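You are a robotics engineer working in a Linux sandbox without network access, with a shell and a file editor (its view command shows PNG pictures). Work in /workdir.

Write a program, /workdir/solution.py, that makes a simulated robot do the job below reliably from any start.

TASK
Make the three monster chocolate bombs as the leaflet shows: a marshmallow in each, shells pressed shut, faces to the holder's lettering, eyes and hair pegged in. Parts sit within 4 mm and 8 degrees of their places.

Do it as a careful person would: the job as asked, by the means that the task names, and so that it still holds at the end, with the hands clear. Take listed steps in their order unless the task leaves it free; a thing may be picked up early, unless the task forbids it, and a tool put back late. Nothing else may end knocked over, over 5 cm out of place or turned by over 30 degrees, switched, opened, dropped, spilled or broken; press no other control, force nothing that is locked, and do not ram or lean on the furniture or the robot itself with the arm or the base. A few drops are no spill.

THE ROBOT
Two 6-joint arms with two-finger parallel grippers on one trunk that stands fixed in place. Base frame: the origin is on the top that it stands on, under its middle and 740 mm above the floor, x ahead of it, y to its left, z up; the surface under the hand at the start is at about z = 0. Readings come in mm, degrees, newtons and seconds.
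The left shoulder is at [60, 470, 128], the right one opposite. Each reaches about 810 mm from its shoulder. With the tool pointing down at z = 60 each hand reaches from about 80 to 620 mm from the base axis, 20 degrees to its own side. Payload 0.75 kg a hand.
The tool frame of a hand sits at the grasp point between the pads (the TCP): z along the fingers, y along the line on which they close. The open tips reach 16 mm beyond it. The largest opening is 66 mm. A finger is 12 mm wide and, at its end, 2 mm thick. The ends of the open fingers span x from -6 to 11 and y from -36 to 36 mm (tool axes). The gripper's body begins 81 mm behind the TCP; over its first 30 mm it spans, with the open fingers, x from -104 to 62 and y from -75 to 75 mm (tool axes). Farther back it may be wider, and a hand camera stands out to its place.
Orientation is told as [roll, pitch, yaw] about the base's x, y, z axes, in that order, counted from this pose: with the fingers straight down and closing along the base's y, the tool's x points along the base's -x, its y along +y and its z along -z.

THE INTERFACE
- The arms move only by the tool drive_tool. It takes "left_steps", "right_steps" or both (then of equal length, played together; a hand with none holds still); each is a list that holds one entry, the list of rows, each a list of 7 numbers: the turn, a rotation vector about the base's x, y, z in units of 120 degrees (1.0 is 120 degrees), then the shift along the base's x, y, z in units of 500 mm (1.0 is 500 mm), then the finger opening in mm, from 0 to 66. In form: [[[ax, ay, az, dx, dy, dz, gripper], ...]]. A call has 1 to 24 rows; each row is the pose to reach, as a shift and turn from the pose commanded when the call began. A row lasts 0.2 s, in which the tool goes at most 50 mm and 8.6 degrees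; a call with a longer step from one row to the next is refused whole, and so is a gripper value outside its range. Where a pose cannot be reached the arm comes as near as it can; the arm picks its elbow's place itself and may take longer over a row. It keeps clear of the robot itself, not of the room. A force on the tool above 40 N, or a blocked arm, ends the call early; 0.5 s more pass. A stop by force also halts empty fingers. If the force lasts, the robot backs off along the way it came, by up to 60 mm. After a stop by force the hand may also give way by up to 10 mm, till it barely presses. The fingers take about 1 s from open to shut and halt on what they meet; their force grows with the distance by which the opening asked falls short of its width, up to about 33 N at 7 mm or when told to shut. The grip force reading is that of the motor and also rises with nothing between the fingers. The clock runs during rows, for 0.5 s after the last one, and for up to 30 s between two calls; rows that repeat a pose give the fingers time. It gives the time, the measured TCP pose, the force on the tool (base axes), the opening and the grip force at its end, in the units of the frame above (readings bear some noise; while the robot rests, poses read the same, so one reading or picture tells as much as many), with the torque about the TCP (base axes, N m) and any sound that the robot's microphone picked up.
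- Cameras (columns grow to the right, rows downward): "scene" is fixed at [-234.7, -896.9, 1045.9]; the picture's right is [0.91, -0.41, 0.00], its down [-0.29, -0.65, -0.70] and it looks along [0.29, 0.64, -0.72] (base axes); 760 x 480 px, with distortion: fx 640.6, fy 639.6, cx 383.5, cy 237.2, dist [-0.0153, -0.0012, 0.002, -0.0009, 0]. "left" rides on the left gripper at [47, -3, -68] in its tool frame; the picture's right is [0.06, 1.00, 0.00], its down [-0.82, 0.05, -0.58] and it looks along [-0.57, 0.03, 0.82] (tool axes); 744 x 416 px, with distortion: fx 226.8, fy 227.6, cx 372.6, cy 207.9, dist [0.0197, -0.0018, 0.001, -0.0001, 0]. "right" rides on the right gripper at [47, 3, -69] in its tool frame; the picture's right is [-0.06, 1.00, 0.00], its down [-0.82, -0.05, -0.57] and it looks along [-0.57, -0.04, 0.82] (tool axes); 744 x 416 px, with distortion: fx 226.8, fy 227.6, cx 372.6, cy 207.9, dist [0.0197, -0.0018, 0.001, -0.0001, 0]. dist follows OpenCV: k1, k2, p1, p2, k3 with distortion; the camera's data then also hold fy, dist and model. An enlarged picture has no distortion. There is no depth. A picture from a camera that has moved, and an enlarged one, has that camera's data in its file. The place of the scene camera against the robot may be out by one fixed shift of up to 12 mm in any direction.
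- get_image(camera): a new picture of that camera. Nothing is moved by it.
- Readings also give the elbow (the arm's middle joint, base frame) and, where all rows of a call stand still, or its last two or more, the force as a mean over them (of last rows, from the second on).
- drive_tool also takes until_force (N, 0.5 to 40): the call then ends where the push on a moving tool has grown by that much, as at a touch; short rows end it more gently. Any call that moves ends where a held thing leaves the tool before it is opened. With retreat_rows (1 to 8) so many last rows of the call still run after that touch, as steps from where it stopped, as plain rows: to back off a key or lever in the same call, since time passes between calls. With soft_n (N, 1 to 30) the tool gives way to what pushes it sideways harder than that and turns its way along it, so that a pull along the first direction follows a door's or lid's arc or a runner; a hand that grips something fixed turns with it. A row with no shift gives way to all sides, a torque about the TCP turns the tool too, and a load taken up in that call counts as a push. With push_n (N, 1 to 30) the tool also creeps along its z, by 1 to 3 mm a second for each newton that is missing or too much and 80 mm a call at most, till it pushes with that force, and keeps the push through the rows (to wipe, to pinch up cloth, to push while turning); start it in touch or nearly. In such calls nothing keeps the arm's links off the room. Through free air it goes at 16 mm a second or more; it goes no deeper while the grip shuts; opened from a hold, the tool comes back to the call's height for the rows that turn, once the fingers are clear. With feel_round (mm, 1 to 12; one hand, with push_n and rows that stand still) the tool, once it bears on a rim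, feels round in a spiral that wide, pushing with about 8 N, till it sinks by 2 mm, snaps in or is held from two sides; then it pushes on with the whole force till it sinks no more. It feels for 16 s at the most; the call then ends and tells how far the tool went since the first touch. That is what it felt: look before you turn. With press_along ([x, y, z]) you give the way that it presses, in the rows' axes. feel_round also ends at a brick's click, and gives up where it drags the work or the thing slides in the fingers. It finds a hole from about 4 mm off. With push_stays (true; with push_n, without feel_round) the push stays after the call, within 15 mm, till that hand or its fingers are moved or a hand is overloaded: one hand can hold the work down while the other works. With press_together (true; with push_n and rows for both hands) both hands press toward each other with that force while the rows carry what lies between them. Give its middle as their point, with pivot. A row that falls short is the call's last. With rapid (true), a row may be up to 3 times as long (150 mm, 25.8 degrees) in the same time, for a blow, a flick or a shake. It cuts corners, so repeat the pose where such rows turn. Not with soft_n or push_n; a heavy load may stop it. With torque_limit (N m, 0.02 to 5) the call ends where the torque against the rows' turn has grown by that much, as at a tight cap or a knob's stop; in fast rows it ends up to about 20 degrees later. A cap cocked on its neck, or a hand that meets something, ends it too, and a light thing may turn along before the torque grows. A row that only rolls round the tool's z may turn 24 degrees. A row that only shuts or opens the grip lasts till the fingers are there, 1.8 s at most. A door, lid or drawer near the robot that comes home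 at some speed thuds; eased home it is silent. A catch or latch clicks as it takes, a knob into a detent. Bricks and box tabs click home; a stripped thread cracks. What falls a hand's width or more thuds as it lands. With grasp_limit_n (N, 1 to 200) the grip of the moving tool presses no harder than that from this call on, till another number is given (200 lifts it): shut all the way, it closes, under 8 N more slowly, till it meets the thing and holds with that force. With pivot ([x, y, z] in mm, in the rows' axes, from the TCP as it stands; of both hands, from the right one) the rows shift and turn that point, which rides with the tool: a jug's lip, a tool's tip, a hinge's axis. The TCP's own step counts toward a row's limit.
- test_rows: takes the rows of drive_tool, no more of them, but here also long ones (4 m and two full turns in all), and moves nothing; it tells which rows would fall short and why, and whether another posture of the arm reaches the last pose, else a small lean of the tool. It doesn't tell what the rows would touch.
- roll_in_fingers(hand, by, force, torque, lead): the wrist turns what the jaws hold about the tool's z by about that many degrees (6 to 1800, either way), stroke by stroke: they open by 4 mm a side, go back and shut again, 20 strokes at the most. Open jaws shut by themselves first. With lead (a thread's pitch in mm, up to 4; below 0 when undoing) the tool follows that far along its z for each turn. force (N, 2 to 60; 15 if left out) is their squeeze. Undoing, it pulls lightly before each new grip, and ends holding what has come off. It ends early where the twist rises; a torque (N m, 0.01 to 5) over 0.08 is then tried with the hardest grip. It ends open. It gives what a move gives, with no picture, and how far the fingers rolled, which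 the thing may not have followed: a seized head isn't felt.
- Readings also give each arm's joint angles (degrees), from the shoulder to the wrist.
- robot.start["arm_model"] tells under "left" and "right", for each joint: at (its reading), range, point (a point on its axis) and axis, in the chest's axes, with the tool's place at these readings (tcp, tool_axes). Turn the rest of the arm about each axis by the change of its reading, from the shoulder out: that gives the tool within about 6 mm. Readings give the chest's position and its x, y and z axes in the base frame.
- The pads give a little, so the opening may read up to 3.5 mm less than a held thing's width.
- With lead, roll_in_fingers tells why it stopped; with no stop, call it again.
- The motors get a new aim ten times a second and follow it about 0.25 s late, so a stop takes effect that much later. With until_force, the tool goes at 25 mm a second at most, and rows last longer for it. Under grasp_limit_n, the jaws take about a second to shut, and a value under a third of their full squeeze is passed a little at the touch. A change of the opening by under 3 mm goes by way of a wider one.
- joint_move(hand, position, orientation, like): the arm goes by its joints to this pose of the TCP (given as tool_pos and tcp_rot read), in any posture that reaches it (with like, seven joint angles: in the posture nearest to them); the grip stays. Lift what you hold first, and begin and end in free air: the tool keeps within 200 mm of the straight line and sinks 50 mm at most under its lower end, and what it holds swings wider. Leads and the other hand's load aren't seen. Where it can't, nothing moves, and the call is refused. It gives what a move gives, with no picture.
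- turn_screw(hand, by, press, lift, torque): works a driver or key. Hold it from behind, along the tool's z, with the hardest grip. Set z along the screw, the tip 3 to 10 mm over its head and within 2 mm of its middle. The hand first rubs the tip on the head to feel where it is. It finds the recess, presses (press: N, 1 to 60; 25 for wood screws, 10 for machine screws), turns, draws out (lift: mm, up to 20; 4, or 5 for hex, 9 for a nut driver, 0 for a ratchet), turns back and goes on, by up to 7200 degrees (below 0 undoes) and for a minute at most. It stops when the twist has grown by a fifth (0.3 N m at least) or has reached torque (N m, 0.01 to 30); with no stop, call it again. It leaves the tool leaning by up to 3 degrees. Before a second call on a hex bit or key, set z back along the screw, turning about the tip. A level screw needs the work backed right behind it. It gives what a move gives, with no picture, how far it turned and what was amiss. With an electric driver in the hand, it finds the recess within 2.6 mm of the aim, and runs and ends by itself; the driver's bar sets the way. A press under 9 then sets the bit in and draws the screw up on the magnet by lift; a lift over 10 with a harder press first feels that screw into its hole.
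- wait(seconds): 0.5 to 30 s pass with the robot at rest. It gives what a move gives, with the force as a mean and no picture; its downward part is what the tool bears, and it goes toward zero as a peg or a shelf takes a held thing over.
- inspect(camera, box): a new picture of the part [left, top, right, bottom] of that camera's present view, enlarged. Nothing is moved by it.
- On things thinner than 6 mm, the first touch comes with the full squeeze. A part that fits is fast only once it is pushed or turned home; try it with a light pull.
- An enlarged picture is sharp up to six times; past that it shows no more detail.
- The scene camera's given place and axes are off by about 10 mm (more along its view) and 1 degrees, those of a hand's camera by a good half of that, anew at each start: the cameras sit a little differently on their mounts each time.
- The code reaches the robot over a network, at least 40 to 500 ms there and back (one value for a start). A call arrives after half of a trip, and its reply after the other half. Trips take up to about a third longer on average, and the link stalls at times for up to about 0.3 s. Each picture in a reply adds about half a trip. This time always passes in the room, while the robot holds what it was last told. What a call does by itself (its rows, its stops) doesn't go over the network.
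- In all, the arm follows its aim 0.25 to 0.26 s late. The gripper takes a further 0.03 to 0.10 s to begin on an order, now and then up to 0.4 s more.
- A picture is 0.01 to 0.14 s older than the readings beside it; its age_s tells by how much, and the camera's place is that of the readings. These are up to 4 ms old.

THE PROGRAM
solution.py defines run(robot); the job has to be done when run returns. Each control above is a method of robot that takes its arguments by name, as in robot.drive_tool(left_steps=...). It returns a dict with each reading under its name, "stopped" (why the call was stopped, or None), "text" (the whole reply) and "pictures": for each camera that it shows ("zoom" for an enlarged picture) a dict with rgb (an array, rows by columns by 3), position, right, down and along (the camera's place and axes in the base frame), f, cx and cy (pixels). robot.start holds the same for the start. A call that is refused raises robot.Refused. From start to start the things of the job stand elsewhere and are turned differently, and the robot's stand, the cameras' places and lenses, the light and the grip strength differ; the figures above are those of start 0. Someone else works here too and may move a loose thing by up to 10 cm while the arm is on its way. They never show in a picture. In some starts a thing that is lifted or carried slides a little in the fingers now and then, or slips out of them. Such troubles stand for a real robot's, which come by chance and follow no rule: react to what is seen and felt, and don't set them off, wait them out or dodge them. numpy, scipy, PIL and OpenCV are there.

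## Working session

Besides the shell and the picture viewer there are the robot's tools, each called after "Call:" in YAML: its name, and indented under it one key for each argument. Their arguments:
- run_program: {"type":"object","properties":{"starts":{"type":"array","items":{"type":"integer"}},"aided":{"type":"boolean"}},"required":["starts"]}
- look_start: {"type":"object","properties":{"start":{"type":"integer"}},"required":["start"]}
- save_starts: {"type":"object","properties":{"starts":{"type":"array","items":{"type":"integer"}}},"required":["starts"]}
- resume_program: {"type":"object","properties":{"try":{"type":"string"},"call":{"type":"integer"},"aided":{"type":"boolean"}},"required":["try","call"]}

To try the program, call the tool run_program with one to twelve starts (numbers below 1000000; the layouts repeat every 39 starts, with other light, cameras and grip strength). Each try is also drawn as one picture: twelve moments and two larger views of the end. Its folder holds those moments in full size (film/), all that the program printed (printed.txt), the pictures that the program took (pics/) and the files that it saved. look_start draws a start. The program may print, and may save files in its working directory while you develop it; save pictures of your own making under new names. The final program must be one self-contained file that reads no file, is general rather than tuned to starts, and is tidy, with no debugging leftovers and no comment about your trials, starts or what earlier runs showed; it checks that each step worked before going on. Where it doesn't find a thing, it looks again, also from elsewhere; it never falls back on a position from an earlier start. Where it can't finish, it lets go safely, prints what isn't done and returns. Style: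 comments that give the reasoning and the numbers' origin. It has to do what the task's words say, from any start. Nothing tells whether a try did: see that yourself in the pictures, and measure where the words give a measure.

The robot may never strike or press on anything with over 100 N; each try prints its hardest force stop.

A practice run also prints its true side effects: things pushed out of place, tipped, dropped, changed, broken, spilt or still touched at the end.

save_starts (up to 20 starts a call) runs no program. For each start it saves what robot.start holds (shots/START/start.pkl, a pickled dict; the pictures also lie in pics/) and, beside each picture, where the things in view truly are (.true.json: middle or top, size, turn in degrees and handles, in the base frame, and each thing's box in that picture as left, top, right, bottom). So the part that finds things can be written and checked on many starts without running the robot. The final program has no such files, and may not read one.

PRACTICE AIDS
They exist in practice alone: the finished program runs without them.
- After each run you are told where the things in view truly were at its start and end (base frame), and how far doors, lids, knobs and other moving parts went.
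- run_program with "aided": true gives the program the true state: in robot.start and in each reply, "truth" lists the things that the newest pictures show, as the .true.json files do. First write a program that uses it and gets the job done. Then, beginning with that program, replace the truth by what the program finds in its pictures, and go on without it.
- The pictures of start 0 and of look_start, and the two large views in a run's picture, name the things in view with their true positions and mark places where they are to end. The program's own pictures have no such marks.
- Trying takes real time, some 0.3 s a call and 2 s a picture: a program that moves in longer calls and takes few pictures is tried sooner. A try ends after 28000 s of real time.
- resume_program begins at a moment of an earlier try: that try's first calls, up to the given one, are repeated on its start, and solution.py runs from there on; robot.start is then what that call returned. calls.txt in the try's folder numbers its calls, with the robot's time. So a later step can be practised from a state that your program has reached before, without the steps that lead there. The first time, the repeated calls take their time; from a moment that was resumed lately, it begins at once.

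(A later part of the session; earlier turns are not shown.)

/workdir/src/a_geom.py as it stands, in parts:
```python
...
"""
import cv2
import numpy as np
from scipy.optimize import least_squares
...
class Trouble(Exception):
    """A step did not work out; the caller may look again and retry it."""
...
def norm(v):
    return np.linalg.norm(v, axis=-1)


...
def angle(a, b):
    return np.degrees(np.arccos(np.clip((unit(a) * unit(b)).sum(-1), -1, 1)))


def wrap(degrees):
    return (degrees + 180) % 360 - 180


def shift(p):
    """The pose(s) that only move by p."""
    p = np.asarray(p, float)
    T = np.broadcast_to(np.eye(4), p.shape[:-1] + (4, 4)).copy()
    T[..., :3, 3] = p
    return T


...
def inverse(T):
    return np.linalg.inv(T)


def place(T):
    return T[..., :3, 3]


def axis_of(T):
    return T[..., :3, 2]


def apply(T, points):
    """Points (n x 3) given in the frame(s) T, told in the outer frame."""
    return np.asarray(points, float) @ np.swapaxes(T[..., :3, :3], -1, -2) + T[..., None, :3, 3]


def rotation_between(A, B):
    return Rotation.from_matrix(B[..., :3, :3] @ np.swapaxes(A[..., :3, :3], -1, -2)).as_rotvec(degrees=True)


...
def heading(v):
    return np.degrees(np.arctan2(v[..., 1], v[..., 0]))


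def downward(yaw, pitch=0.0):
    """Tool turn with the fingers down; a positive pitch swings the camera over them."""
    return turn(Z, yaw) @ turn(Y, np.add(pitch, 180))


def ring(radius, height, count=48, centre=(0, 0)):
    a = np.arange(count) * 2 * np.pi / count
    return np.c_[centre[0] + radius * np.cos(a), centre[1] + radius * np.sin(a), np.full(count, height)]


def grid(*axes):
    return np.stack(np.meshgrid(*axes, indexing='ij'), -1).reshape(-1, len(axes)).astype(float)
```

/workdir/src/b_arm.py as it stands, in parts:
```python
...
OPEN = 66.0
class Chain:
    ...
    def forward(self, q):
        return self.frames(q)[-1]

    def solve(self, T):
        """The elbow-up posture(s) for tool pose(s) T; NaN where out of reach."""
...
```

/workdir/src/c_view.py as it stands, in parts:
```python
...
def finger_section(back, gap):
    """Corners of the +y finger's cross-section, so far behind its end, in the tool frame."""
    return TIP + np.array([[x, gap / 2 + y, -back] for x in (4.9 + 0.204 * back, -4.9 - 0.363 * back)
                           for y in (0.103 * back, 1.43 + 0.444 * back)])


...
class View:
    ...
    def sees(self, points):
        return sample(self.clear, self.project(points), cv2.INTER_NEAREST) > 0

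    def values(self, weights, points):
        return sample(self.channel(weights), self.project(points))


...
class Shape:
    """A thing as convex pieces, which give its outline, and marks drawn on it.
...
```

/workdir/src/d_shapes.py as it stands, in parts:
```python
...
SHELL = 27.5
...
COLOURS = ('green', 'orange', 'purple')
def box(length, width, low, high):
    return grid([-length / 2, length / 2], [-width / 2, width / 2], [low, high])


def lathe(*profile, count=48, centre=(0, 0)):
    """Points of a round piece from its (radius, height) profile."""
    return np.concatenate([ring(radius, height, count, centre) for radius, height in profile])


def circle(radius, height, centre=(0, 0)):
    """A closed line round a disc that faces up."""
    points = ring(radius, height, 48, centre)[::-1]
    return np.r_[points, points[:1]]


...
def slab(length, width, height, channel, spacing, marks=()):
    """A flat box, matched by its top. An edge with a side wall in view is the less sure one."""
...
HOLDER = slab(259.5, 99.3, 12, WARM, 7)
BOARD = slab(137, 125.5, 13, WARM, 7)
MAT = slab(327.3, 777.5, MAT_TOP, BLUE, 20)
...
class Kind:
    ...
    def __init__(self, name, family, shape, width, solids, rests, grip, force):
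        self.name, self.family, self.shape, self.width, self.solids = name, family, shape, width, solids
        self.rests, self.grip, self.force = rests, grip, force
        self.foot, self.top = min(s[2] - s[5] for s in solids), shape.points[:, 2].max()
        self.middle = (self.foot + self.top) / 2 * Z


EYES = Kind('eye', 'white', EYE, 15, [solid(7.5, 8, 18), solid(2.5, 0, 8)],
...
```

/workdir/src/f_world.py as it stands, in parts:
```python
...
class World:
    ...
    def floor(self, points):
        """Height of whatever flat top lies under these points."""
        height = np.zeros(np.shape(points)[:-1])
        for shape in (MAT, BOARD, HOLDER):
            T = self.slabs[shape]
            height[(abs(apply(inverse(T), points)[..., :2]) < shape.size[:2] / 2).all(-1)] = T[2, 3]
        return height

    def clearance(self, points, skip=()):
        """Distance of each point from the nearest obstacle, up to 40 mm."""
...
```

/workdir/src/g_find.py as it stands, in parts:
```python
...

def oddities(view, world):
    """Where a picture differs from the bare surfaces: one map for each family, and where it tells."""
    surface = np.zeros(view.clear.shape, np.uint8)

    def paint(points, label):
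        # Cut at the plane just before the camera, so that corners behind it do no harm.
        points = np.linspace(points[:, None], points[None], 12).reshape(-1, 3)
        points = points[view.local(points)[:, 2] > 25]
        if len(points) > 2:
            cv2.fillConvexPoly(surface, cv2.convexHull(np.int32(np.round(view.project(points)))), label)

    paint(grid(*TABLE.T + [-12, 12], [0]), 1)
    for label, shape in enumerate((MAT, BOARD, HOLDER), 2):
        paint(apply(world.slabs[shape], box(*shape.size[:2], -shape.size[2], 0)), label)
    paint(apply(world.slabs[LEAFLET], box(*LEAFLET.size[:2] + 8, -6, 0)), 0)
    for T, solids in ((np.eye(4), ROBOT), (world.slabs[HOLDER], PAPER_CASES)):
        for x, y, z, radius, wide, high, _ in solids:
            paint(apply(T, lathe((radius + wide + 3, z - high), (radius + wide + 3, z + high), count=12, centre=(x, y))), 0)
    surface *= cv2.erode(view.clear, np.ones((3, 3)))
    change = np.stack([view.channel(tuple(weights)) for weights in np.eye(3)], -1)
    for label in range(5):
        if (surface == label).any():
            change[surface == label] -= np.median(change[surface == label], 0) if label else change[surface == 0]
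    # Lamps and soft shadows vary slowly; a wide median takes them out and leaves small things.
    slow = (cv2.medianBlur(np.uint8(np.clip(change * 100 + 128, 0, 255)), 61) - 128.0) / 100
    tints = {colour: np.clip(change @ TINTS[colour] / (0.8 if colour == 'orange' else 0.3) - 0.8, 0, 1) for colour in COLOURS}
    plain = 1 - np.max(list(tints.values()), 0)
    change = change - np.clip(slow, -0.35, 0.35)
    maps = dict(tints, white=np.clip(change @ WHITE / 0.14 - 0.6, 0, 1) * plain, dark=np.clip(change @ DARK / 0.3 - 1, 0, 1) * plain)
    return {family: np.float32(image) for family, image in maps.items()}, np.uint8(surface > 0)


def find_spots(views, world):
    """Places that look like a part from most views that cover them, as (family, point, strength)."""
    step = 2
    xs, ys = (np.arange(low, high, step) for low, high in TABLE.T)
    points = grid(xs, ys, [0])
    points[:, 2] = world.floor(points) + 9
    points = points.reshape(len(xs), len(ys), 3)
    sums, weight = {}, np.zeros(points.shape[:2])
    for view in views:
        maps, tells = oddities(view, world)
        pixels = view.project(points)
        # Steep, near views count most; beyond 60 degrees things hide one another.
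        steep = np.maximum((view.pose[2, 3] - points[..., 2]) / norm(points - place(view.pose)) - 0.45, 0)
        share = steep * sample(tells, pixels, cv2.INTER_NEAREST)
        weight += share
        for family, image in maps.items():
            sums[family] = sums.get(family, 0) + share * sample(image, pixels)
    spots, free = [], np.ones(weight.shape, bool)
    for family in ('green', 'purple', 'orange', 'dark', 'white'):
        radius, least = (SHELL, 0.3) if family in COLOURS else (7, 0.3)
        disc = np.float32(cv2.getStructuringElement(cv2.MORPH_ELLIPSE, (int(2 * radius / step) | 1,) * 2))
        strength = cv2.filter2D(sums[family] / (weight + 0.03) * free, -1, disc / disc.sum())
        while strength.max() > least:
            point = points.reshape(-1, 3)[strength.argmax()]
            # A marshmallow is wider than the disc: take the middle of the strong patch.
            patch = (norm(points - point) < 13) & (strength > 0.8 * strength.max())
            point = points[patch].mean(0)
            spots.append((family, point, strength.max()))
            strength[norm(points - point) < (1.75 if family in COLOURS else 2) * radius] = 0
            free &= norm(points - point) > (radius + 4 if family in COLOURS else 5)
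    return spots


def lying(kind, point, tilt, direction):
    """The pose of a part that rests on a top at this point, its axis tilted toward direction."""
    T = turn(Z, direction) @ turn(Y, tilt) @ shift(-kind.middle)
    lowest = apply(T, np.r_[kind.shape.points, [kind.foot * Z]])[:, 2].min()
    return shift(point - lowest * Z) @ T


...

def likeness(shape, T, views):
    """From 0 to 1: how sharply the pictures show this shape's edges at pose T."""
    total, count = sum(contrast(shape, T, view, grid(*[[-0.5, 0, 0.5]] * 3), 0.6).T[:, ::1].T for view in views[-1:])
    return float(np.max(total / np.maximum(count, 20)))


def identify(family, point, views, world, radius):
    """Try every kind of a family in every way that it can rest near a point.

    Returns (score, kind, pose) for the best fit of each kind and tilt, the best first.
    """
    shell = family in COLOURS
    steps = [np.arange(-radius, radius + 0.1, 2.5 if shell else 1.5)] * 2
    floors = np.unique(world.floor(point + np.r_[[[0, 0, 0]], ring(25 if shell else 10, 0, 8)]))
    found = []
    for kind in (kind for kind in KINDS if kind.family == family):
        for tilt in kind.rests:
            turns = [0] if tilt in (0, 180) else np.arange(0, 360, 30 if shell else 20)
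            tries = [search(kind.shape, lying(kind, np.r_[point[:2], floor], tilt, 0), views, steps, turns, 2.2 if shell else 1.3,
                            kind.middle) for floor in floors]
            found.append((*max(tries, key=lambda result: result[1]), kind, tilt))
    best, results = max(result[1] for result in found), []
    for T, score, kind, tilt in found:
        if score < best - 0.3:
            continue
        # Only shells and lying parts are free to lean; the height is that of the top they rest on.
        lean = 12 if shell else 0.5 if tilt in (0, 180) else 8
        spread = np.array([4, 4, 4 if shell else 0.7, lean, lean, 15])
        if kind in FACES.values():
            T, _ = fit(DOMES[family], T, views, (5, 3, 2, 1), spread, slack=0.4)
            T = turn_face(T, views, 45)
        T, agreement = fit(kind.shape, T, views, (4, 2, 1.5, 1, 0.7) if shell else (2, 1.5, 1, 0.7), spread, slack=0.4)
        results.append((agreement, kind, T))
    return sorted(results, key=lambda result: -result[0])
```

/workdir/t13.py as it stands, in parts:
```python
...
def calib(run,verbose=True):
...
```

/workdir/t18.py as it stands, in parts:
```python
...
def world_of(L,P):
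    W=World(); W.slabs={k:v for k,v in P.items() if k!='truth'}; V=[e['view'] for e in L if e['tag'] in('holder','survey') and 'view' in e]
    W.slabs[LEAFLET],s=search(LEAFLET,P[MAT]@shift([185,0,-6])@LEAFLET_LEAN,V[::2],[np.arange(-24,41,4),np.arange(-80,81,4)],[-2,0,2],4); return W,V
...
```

View /workdir/v/s1.png

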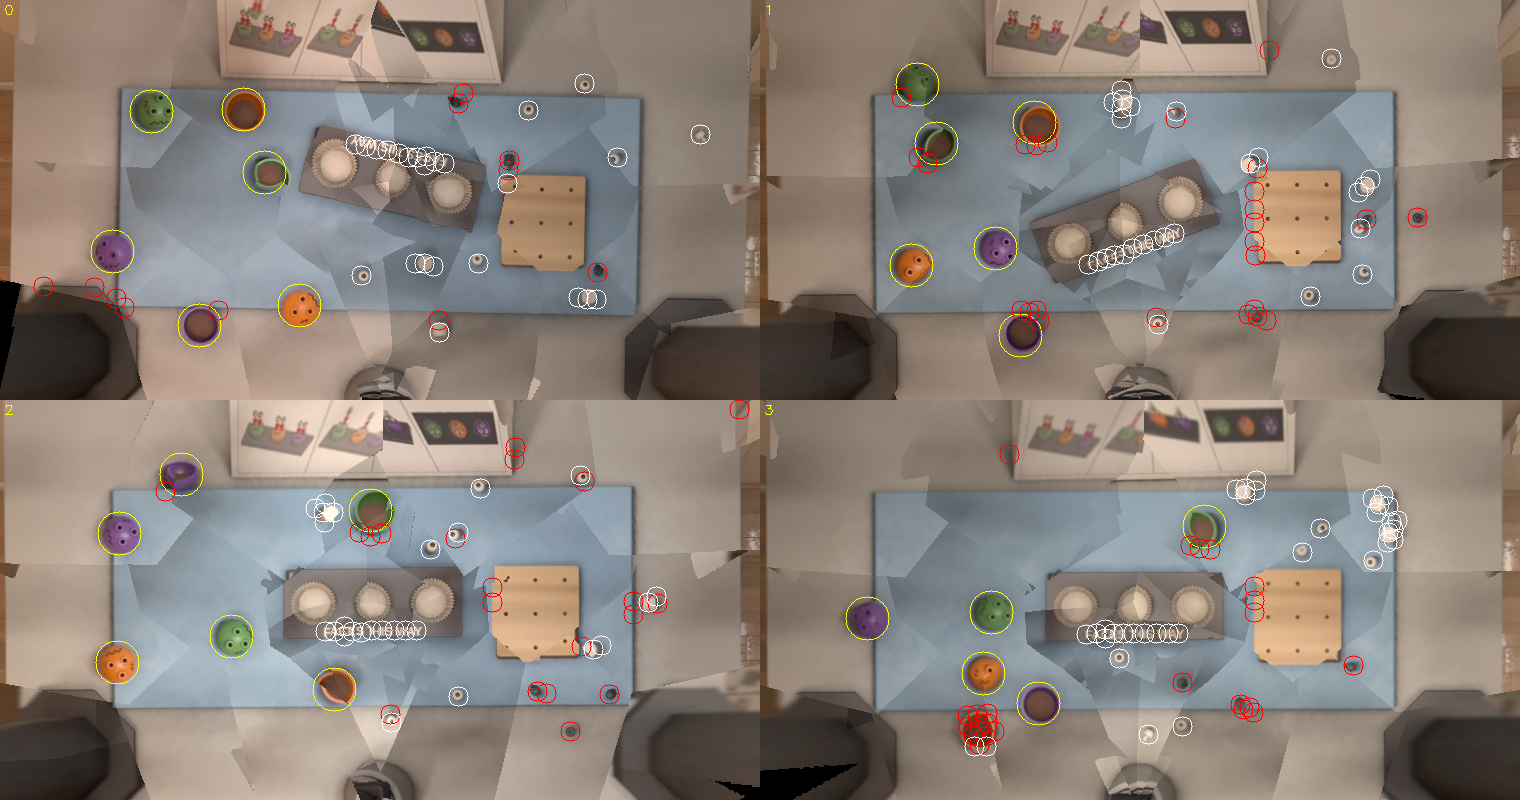

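```bash
cd /workdir && python3 - <<'E'
p='src/g_find.py'; s=open(p).read()
s=s.replace("""    surface *= cv2.erode(""","""    paint(apply(world.slabs[HOLDER], LETTERING), 0)
    for part in world.parts:
        paint(apply(part.pose, part.kind.bounds), 0)
    surface *= cv2.erode(""")
s=s.replace("""    tints = {colour: np.clip(change @ TINTS[colour] / (0.8 if colour == 'orange' else 0.3) - 0.8, 0, 1) for colour in COLOURS}
""","""    # Against the blue mat even grey looks warm, by about 0.45.
    tints = {colour: np.clip((change @ TINTS[colour] - 0.45 * (colour == 'orange') * (surface == 2)) / 0.3 - 0.9, 0, 1)
             for colour in COLOURS}
""")
a=s.index("    spots, free = [], np.ones"); b=s.index("def lying(")
s=s[:a]+'''    spots, free = [], np.ones(weight.shape, bool)
    for family in ('green', 'purple', 'orange', 'dark', 'white'):
        radius, least = (SHELL, 0.3) if family in COLOURS else (7, 0.55)
        disc = np.float32(cv2.getStructuringElement(cv2.MORPH_ELLIPSE, (int(2 * radius / step) | 1,) * 2))
        strength = cv2.filter2D(sums[family] / (weight + 0.03) * free, -1, disc / disc.sum())
        while strength.max() > least:
            point = points.reshape(-1, 3)[strength.argmax()]
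            # A marshmallow is wider than the disc: take the middle of the strong patch.
            point = points[(norm(points - point) < 13) & (strength > 0.85 * strength.max())].mean(0)
            spots.append(Spot(family, point, strength.max()))
            strength[norm(points - point) < radius + 21] = 0
            free &= norm(points - point) > radius + 5
    return spots


'''+s[b:]
s=s.replace("cover them, as (family, point, strength).","cover them. Known parts are left out.")
s=s.replace("def oddities(","Spot = namedtuple('Spot', 'family point strength')\n\n\ndef oddities(")
a=s.index("def likeness("); b=s.index("def identify(")
s=s[:a]+s[b:]
open(p,'w').write(s)
p='src/a_geom.py'; s=open(p).read()
s=s.replace("import cv2\n","from collections import namedtuple\n\nimport cv2\n")
open(p,'w').write(s)
p='src/d_shapes.py'; s=open(p).read()
s=s.replace("BOARD = slab(","LETTERING = box(156, 19, 0, 0) - 41.5 * Y\nBOARD = slab(")
s=s.replace("        self.middle = (self.foot + self.top) / 2 * Z\n","        self.middle = (self.foot + self.top) / 2 * Z\n        self.bounds = lathe((width / 2 + 2, self.foot - 1), (width / 2 + 2, self.top + 1), count=12)\n")
open(p,'w').write(s)
E
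cat > t19.py <<'E'
from t18 import *
for run in RUNS:
    L,A,P=calib(run,False); W,V=world_of(L,P); S=find_spots(V,W); G={}
    print(run,{f:' '.join(f'{s:.2f}' for g,p,s in S if g==f) for f in('green','purple','orange','dark','white')})
    for e in L:
        if e['tag']=='part' and 'view' in e: G.setdefault(tuple(e['extra']['centre']),(e['extra'],[]))[1].append(e['view'])
    for t,VV in G.values():
        n=t['name'].split(); fam=n[0] if n[-1]=='shell' else 'dark' if n[-1]=='tuft' else 'white'; C=apply(P['truth'],[t['centre']])[0]
        sp=min([s for s in S if s.family==fam],key=lambda s:norm(s.point-C)); t0=time.time(); R=identify(fam,sp.point,VV[:1],W,12)
        print('   ',n[-2 if n[-1]=='shell' else -1][:6],t['tilt'],f'd{norm((sp.point-C)[:2]):.0f} {time.time()-t0:.1f}s',' '.join(f"{k.name.replace(' shell','')[-4:]}{angle(axis_of(T),Z):.0f}:{s:.2f}" for s,k,T in R[:3]),end='')
    print()
E
python3 t19.py
```

```text
013_start2 {'green': '0.96 0.43', 'purple': '0.90 0.49', 'orange': '0.94 0.83', 'dark': '0.98 0.98 0.96', 'white': '0.98 0.96 0.87 0.86 0.83 0.78 0.78 0.73 0.56'}
    bottom 0 d2 0.1s ttom1:0.92 ttom1:0.92 ttom42:0.73    bottom 0 d8 0.1s ttom0:0.91 ttom0:0.91 ttom11:0.24    marshm 90 d6 0.1s llow90:0.98 llow0:0.25    eye 90 d2 0.1s eye89:0.93    tuft 90 d2 0.1s tuft90:0.76 tuft180:0.46 tuft55:0.45
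013_start13 {'green': '0.91 0.44', 'purple': '0.98 0.49', 'orange': '0.97 0.81', 'dark': '0.97 0.95 0.91', 'white': '0.98 0.97 0.94 0.93 0.83 0.79 0.76 0.75'}
    bottom 0 d5 0.1s ttom0:0.86 ttom0:0.86 ttom11:0.37    bottom 0 d8 0.1s ttom0:0.90 ttom0:0.89 ttom44:0.69    tuft 180 d2 0.1s tuft180:0.72 tuft42:0.63 tuft0:0.51    eye 180 d1 0.2s eye180:0.95 eye121:0.77 eye0:0.72    tuft 0 d2 0.1s tuft0:0.63 tuft180:0.57 tuft51:0.54
013_start20 {'green': '0.94 0.47', 'purple': '0.85 0.70', 'orange': '0.97 0.80', 'dark': '0.98 0.97 0.96', 'white': '0.99 0.99 0.98 0.95 0.90 0.81 0.80 0.80 0.79'}
    bottom 35 d7 0.1s ttom35:0.91    bottom 0 d10 0.1s ttom0:0.92 ttom0:0.90 ttom43:0.67    eye 180 d0 0.2s eye180:0.95 eye128:0.80 eye0:0.70    eye 180 d1 0.2s eye180:0.99 eye129:0.79 eye0:0.75    eye 0 d1 0.2s eye0:0.99 eye126:0.68 eye100:0.46
013_start25 {'green': '0.94 0.41', 'purple': '0.98 0.49', 'orange': '0.97 0.80', 'dark': '0.98 0.98 0.98 0.56', 'white': '0.96 0.95 0.90 0.87 0.81 0.78 0.77 0.77 0.74'}
    bottom 0 d5 0.1s ttom0:0.81 ttom0:0.80 ttom46:0.60    eye 180 d0 0.2s eye180:0.85 eye0:0.62 eye127:0.61    eye 0 d2 0.2s eye0:0.95 eye123:0.74 eye69:0.49    tuft 0 d1 0.1s tuft180:0.60 tuft0:0.45 tuft47:0.45    eye 0 d1 0.2s eye0:0.99 eye125:0.74 eye34:0.51
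013_start31 {'green': '0.97 0.49', 'purple': '0.96 0.75', 'orange': '0.97 0.77', 'dark': '0.98 0.94 0.93 0.61', 'white': '0.95 0.94 0.92 0.79 0.79 0.77'}
    bottom 36 d9 0.1s ttom37:0.86    marshm 0 d4 0.1s llow0:0.98 llow92:0.33    tuft 180 d1 0.1s tuft43:0.81 tuft180:0.80 tuft0:0.66    marshm 90 d2 0.1s llow90:0.99 llow0:0.31    eye 0 d108 0.1s llow0:0.00 llow90:0.00 eye0:0.00
013_start16 {'green': '0.96 0.48', 'purple': '0.90 0.42', 'orange': '0.97 0.85', 'dark': '0.99 0.98 0.96 0.58', 'white': '0.98 0.98 0.92 0.90 0.85 0.83 0.80 0.70'}
    bottom 0 d3 0.1s ttom1:0.78 ttom1:0.76 ttom41:0.60    eye 0 d1 0.2s eye0:0.98 eye125:0.63 eye102:0.61    eye 123 d2 0.2s eye124:0.94 eye180:0.55 eye57:0.50    eye 180 d1 0.2s eye180:0.80 eye124:0.76 eye0:0.58    eye 0 d53 0.1s eye123:0.72 eye83:0.60 eye180:0.50    marshm 0 d3 0.2s llow0:0.97 llow75:0.47
013_start0 {'green': '0.97 0.46', 'purple': '0.97 0.46', 'orange': '0.96 0.76', 'dark': '0.97 0.96 0.88 0.60', 'white': '0.98 0.97 0.97 0.87 0.85 0.83 0.81 0.72 0.62'}
    bottom 0 d8 0.1s ttom0:0.87 ttom0:0.87 ttom24:0.22    marshm 0 d2 0.1s llow0:0.99 llow91:0.59    eye 52 d5 0.1s eye53:0.91 eye121:0.70 eye180:0.69    eye 0 d2 0.2s eye0:0.99 eye127:0.52 eye92:0.46    marshm 0 d3 0.1s llow0:0.98 llow89:0.27    eye 0 d3 0.2s eye0:0.98 eye124:0.73 eye102:0.58
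013_start10 {'green': '0.95 0.37 0.30', 'purple': '0.97 0.52', 'orange': '0.96 0.61', 'dark': '0.98 0.98 0.97', 'white': '0.98 0.98 0.96 0.93 0.81 0.78 0.77 0.77 0.71'}
    bottom 0 d1 0.1s ttom1:0.87 ttom1:0.87 ttom45:0.68    bottom 0 d3 0.1s ttom0:0.93 ttom0:0.91 ttom42:0.60    eye 180 d0 0.2s eye180:0.97 eye131:0.82 eye0:0.70    bottom 0 d6 0.1s ttom0:0.89 ttom0:0.88 ttom42:0.74    eye 0 d1 0.2s eye0:0.99 eye126:0.68 eye59:0.59    tuft 0 d1 0.1s tuft40:0.61 tuft180:0.61 tuft0:0.60
```

```bash
cd /workdir && cat > src/h_plan.py <<'E'


# ---------------------------------------------------------------- planning

# The hand as points in the tool frame, from the given sizes and from pictures of it.
HAND_BODY = np.concatenate([
    grid([-33, 33], np.linspace(-75, 75, 13), [-75]), grid([-33, 33], [-75, 75], [-103]),
    grid([41, 62], np.linspace(-24, 24, 5), [-76]), grid([62], [-24, 0, 24], [-88, -100]),
    grid([-55, -68, -80, -92], np.linspace(-24, 24, 5), [-97]), grid([-104], np.linspace(-24, 24, 5), [-108, -128, -148]),
    lathe((45, -150), (45, -200), (45, -240), count=8)])
# The fingertips reach this far past the axis of a part; the hand waits this far above its work.
OVERSHOOT, HOVER = 3.0, 32.0
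# No loose part stands taller than this, wherever someone may have put it.
CRUISE = 62.0
SPINS, LEANS = np.arange(0, 360, 15), np.arange(-180, 180, 7.5)


def finger_points(gap):
    sections = np.array([finger_section(back, gap) for back in (0, 2.5, 5, 8, 12, 17, 23, 30, 39, 50, 62)])
    finger = np.concatenate([sections, (sections[:, :2] + sections[:, 2:]) / 2], 1).reshape(-1, 3)
    return np.r_[finger, finger * [1, -1, 1]]


def grasps(kind, spins):
    """Tool poses in a part's frame that close across its axis, by spin about it and lean to it."""
    spin, lean = grid(spins, LEANS).T
    height = np.interp(abs(lean), [0, 45, 90, 135, 180], kind.grip)
    return shift(height[:, None] * Z) @ downward(spin, lean) @ shift(OVERSHOOT * Z - TIP)


def strain(arm, q):
    """A cost that grows as a posture nears the joints' limits."""
    leeway = arm.leeway(q)
    return np.where(leeway > 0, (np.maximum(20 - leeway, 0) / 12) ** 2, np.inf)


def working_costs(world, arm, tools, opening, part):
    """How awkward it is to come straight down to each tool pose; infinite where it cannot be done."""
    lean = angle(axis_of(tools), -Z)
    costs = np.where((lean < 56) & (abs(tools[:, 2, 1]) < 0.21), (lean / 40) ** 2, np.inf)
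    able = np.isfinite(costs)
    costs[able] += np.maximum(*(strain(arm, arm.solve(shift(up * Z) @ tools[able])) for up in (0, HOVER)))
    for points, rises, least, ample in ((HAND_BODY, [0], 4, 16), (finger_points(opening), [0, 7], 0.3, 3.5)):
        able = np.isfinite(costs)
        room = np.min([world.clearance(apply(tools[able], points) + up * Z, [part]).min(1) for up in rises], 0)
        costs[able] += np.where(room > least, 4 * (np.maximum(ample - room, 0) / (ample - least)) ** 2, np.inf)
    return costs


class Seat:
    """A place for a part, fixed to a slab or another part.

    The part first meets its base entry mm above the seat, and is pushed home with this force.
    """

    def __init__(self, world, base, offset, entry=0.0, force=0.0):
        self.world, self.base, self.offset, self.entry, self.force = world, base, offset, entry, force

    @property
    def pose(self):
        return (self.base.pose if isinstance(self.base, Part) else self.world.slabs[self.base]) @ self.offset


def level_spins(pose):
    """Spins about a part's axis, beginning with one at which the fingers close on the level."""
    return SPINS + heading(pose[2, :3])


def opening_for(kind, letting_go=False):
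    return min(kind.width + (5.5 if letting_go else 10), OPEN)


def resting_places(world, arms, part):
    """Seats where a part can be put down to be taken in another way or by the other hand."""
    kind, mat = part.kind, world.slabs[MAT]
    points = apply(mat, grid(np.arange(-125, 126, 25), np.arange(-350, 351, 25), [0]))
    room = world.clearance(points[:, None] + ring(kind.width / 2 + 14, 14, 12), [part]).min(1)
    points = points[(room > 12) & (world.floor(points) == MAT_TOP) & (world.clearance(points + 14 * Z, [part]) > 12)]
    reaches = np.array([norm((points - place(arm.base))[:, :2]) for arm in arms])
    # Wanted: a place well within each arm's reach, and places that both can reach; all with room around.
    chosen, roomy = [], world.clearance(points[:, None] + ring(75, 30, 12), [part]).mean(1)
    for wish in (abs(reaches[0] - 380), abs(reaches[1] - 380), abs(reaches[1] - 450), reaches.max(0), reaches.max(0)):
        apart = np.min([norm(points - other) for other in chosen] + [np.full(len(points), 99)], 0)
        chosen.append(points[np.argmin(wish - 9 * roomy + 0.1 * norm(points - part.centre) + 999 * (apart < 60))])
    pegged = kind in (EYES, TUFTS)
    turns = np.arange(0, 360, 45) if pegged or kind in FACES.values() else [0]
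    seats = [Seat(world, MAT, inverse(mat) @ lying(kind, point, 90 * pegged, yaw)) for point in chosen for yaw in turns]
    if pegged:
        holes = BOARD_HOLES[world.clearance(apply(world.slabs[BOARD], BOARD_HOLES + 14 * Z), [part]) > 12]
        seats += [Seat(world, BOARD, shift(hole - PEG_LENGTH * Z), PEG_LENGTH, 3) for hole in holes[::2]]
    return seats


Leg = namedtuple('Leg', 'cost part arm grasp seat')


def first_leg(world, arms, part, goal, detours):
    """The first pick and place on the cheapest way to the goal, by way of resting places if allowed.

    A grasp stays the same from pick to place. A round part may turn about its axis meanwhile,
    so only its lean must suit both ends; a face must also keep its spin.
    """
    kind = part.kind
    faced = kind in FACES.values()

    def table(pose, letting_go):
        tools = pose @ grasps(kind, level_spins(part.pose if faced else pose))
        costs = np.array([working_costs(world, arm, tools, opening_for(kind, letting_go), part) for arm in arms])
        return costs.reshape(len(arms), len(SPINS), len(LEANS))

    def shared(costs):
        return costs if faced else costs.min(1, keepdims=True)

    seats = [goal] + (resting_places(world, arms, part) if detours else [])
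    ends = np.array([shared(table(seat.pose, seat is goal)) for seat in seats])
    flat = ends.reshape(len(seats), -1)
    # Every further pick and place costs as much as one rather awkward grasp.
    between = np.array([(flat + row).min(1) for row in flat]) + 4
    onward = np.r_[0, np.full(len(seats) - 1, np.inf)]
    for _ in range(3):
        onward = np.minimum(onward, (between + onward).min(1))
    totals = table(part.pose, False) + ends + onward[:, None, None, None]
    seat, arm, spin, lean = np.unravel_index(totals.argmin(), totals.shape)
    return Leg(totals.min(), part, arms[arm], grasps(kind, level_spins(part.pose))[spin * len(LEANS) + lean], seats[seat])


def raised(arm, q, height):
    """The posture with the hand so much higher; beyond its reach the shoulder alone lifts it."""
    higher = arm.solve(shift(height * Z) @ arm.forward(q))
    return higher if arm.leeway(higher) > 0 else q - np.eye(6)[1] * height / 9


def home(arm):
    """Folded up on its own side, out of the other arm's way."""
    return arm.solve(shift(place(arm.base) + [230, 0, 92]) @ downward(0))


def way_to(world, arm, goal, gap, load, part):
    """Postures that take the hand, and the load (points in the tool frame), to goal as low as is safe."""
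    points = np.r_[HAND_BODY, finger_points(gap), load]
    ends = np.array([arm.joints, goal])
    tools = arm.forward(ends)
    lows = apply(tools, points)[..., 2].min(1)
    far = norm(np.diff(place(tools), axis=0))[0] > 70 or norm(rotation_between(*tools)) > 30
    needed = min(10, 0.7 * world.clearance(apply(tools, points), [part]).min())
    for via in ([], [home(arm)]):
        for height in [0] * (not far) + [CRUISE + up for up in (0, 20, 40, 70, 100)]:
            first, last = (raised(arm, q, max(height - low, 0)) for q, low in zip(ends, lows))
            way = [ends[0], first, *via, last, goal]
            swept = apply(arm.forward(np.concatenate([np.linspace(a, b, 6 + int(abs(a - b).max() / 1.5))
                                                      for a, b in zip(way, way[1:])])), points)
            if world.clearance(swept, [part]).min() > needed and swept[..., 2].min() > min(*lows, CRUISE) - 8:
                return way[1:]
    raise Trouble('no free way for the ' + arm.hand + ' hand')


def vantage(world, arms, point, slant, earlier=(), distance=200, part=None):
    """An arm and posture whose camera sees a point between its open fingers, slant degrees off the vertical.

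    Good ones are close by, have a free line of sight and differ from the earlier views.
    """
    yaw, pitch, extra = grid(np.arange(0, 360, 15), [0, -12, -24, 12], [0, -10, -22]).T
    bearing = slant + extra + pitch
    sight = axis_of(downward(yaw, -(slant + extra)))
    cameras = point - distance * sight
    costs = np.where((bearing > 5) & (bearing < 55), abs(pitch) / 40 - extra / 6, np.inf)
    line = point - sight[:, None] * np.arange(14, 120, 6)[:, None]
    if HOLDER in world.slabs:
        costs += np.maximum(8 - world.clearance(line, [part]).min(1), 0) / 2
    for other in [spot.point for spot in world.spots] + [thing.centre for thing in world.parts]:
        if 9 < norm(other - point) < 70:
            costs += np.maximum(20 - norm(np.cross(other - point, sight)), 0) / 4
    for view in earlier:
        costs += np.maximum(70 - abs(wrap(yaw - heading(point - place(view.pose)))), 0) / 10
    options = []
    for arm in arms:
        tools = shift(cameras) @ downward(yaw, pitch) @ shift(-place(arm.mount))
        q = arm.solve(tools)
        total = costs + strain(arm, q) + np.nan_to_num(abs(q - arm.joints) @ [3, 1, 1, 1, 1, 0.7]) / 150
        able = np.flatnonzero(np.isfinite(total))
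        hand = apply(tools[able], np.r_[HAND_BODY, finger_points(OPEN)])
        safe = (world.clearance(hand).min(1) > 18) & (hand[..., 2].min(1) > CRUISE)
        options += [(total[k], arm, q[k]) for k in able[safe]]
    if not options:
        raise Trouble('no place from which to look at ' + str(point.round()))
    return min(options, key=lambda option: option[0])[1:]
E
cat > t20.py <<'E'
from t18 import *
for run in RUNS[:4]:
    L,A,P=calib(run,False); W,V=world_of(L,P); T=P[BOARD]; out=[]
    sh=Shape([box(.1,.1,0,0)+[0,0,0]],LIGHT,1,[(circle(2.7,0),DARK,1,Z)]); 
    U=[v for v in V if angle(Z,place(v.pose)-place(T))<35 and v.sees(place(T)[None])[0]]
    for x,y in grid([-51,0,51],[-44.5,0,44.5]):
        g=grid(np.arange(-5,5.1,.25),np.arange(-5,5.1,.25),[0]); d=sum(v.values(DARK,apply(T,g+[x,y,0])) for v in U)/len(U); w=np.maximum(d-np.median(d)-.15,0); out.append((g*w[:,None]).sum(0)[:2]/w.sum()+[x,y])
    print(len(U),np.round(out,1).tolist(),(np.sqrt((d>(d.max()+np.median(d))/2).sum()/16/np.pi)).round(2))
E
python3 t20.py
```

```text
2 [[-48.5, -41.6], [-48.2, 0.3], [-48.2, 42.2], [-0.5, -43.0], [0.1, 0.4], [0.1, 42.4], [48.1, -42.8], [48.1, 0.4], [48.1, 42.4]] 2.22
2 [[nan, nan], [-48.5, 0.4], [-48.2, 42.5], [0.1, -41.4], [-0.8, -1.2], [-0.1, 42.6], [48.2, -41.6], [48.2, 0.5], [48.2, 42.6]] 2.34
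2 [[-53.1, -46.1], [-48.2, 0.5], [-48.2, 42.5], [-0.3, -41.4], [0.1, 0.6], [0.1, 42.5], [49.8, -48.5], [48.2, 0.6], [48.3, 42.5]] 2.13
2 [[nan, nan], [-51.2, -2.9], [-48.0, 42.4], [-0.2, -41.3], [0.2, 0.4], [0.2, 42.4], [48.0, -41.6], [48.3, 0.3], [48.3, 42.3]] 2.22/workdir/t20.py:7: RuntimeWarning: invalid value encountered in divide
  g=grid(np.arange(-5,5.1,.25),np.arange(-5,5.1,.25),[0]); d=sum(v.values(DARK,apply(T,g+[x,y,0])) for v in U)/len(U); w=np.maximum(d-np.median(d)-.15,0); out.append((g*w[:,None]).sum(0)[:2]/w.sum()+[x,y])
```

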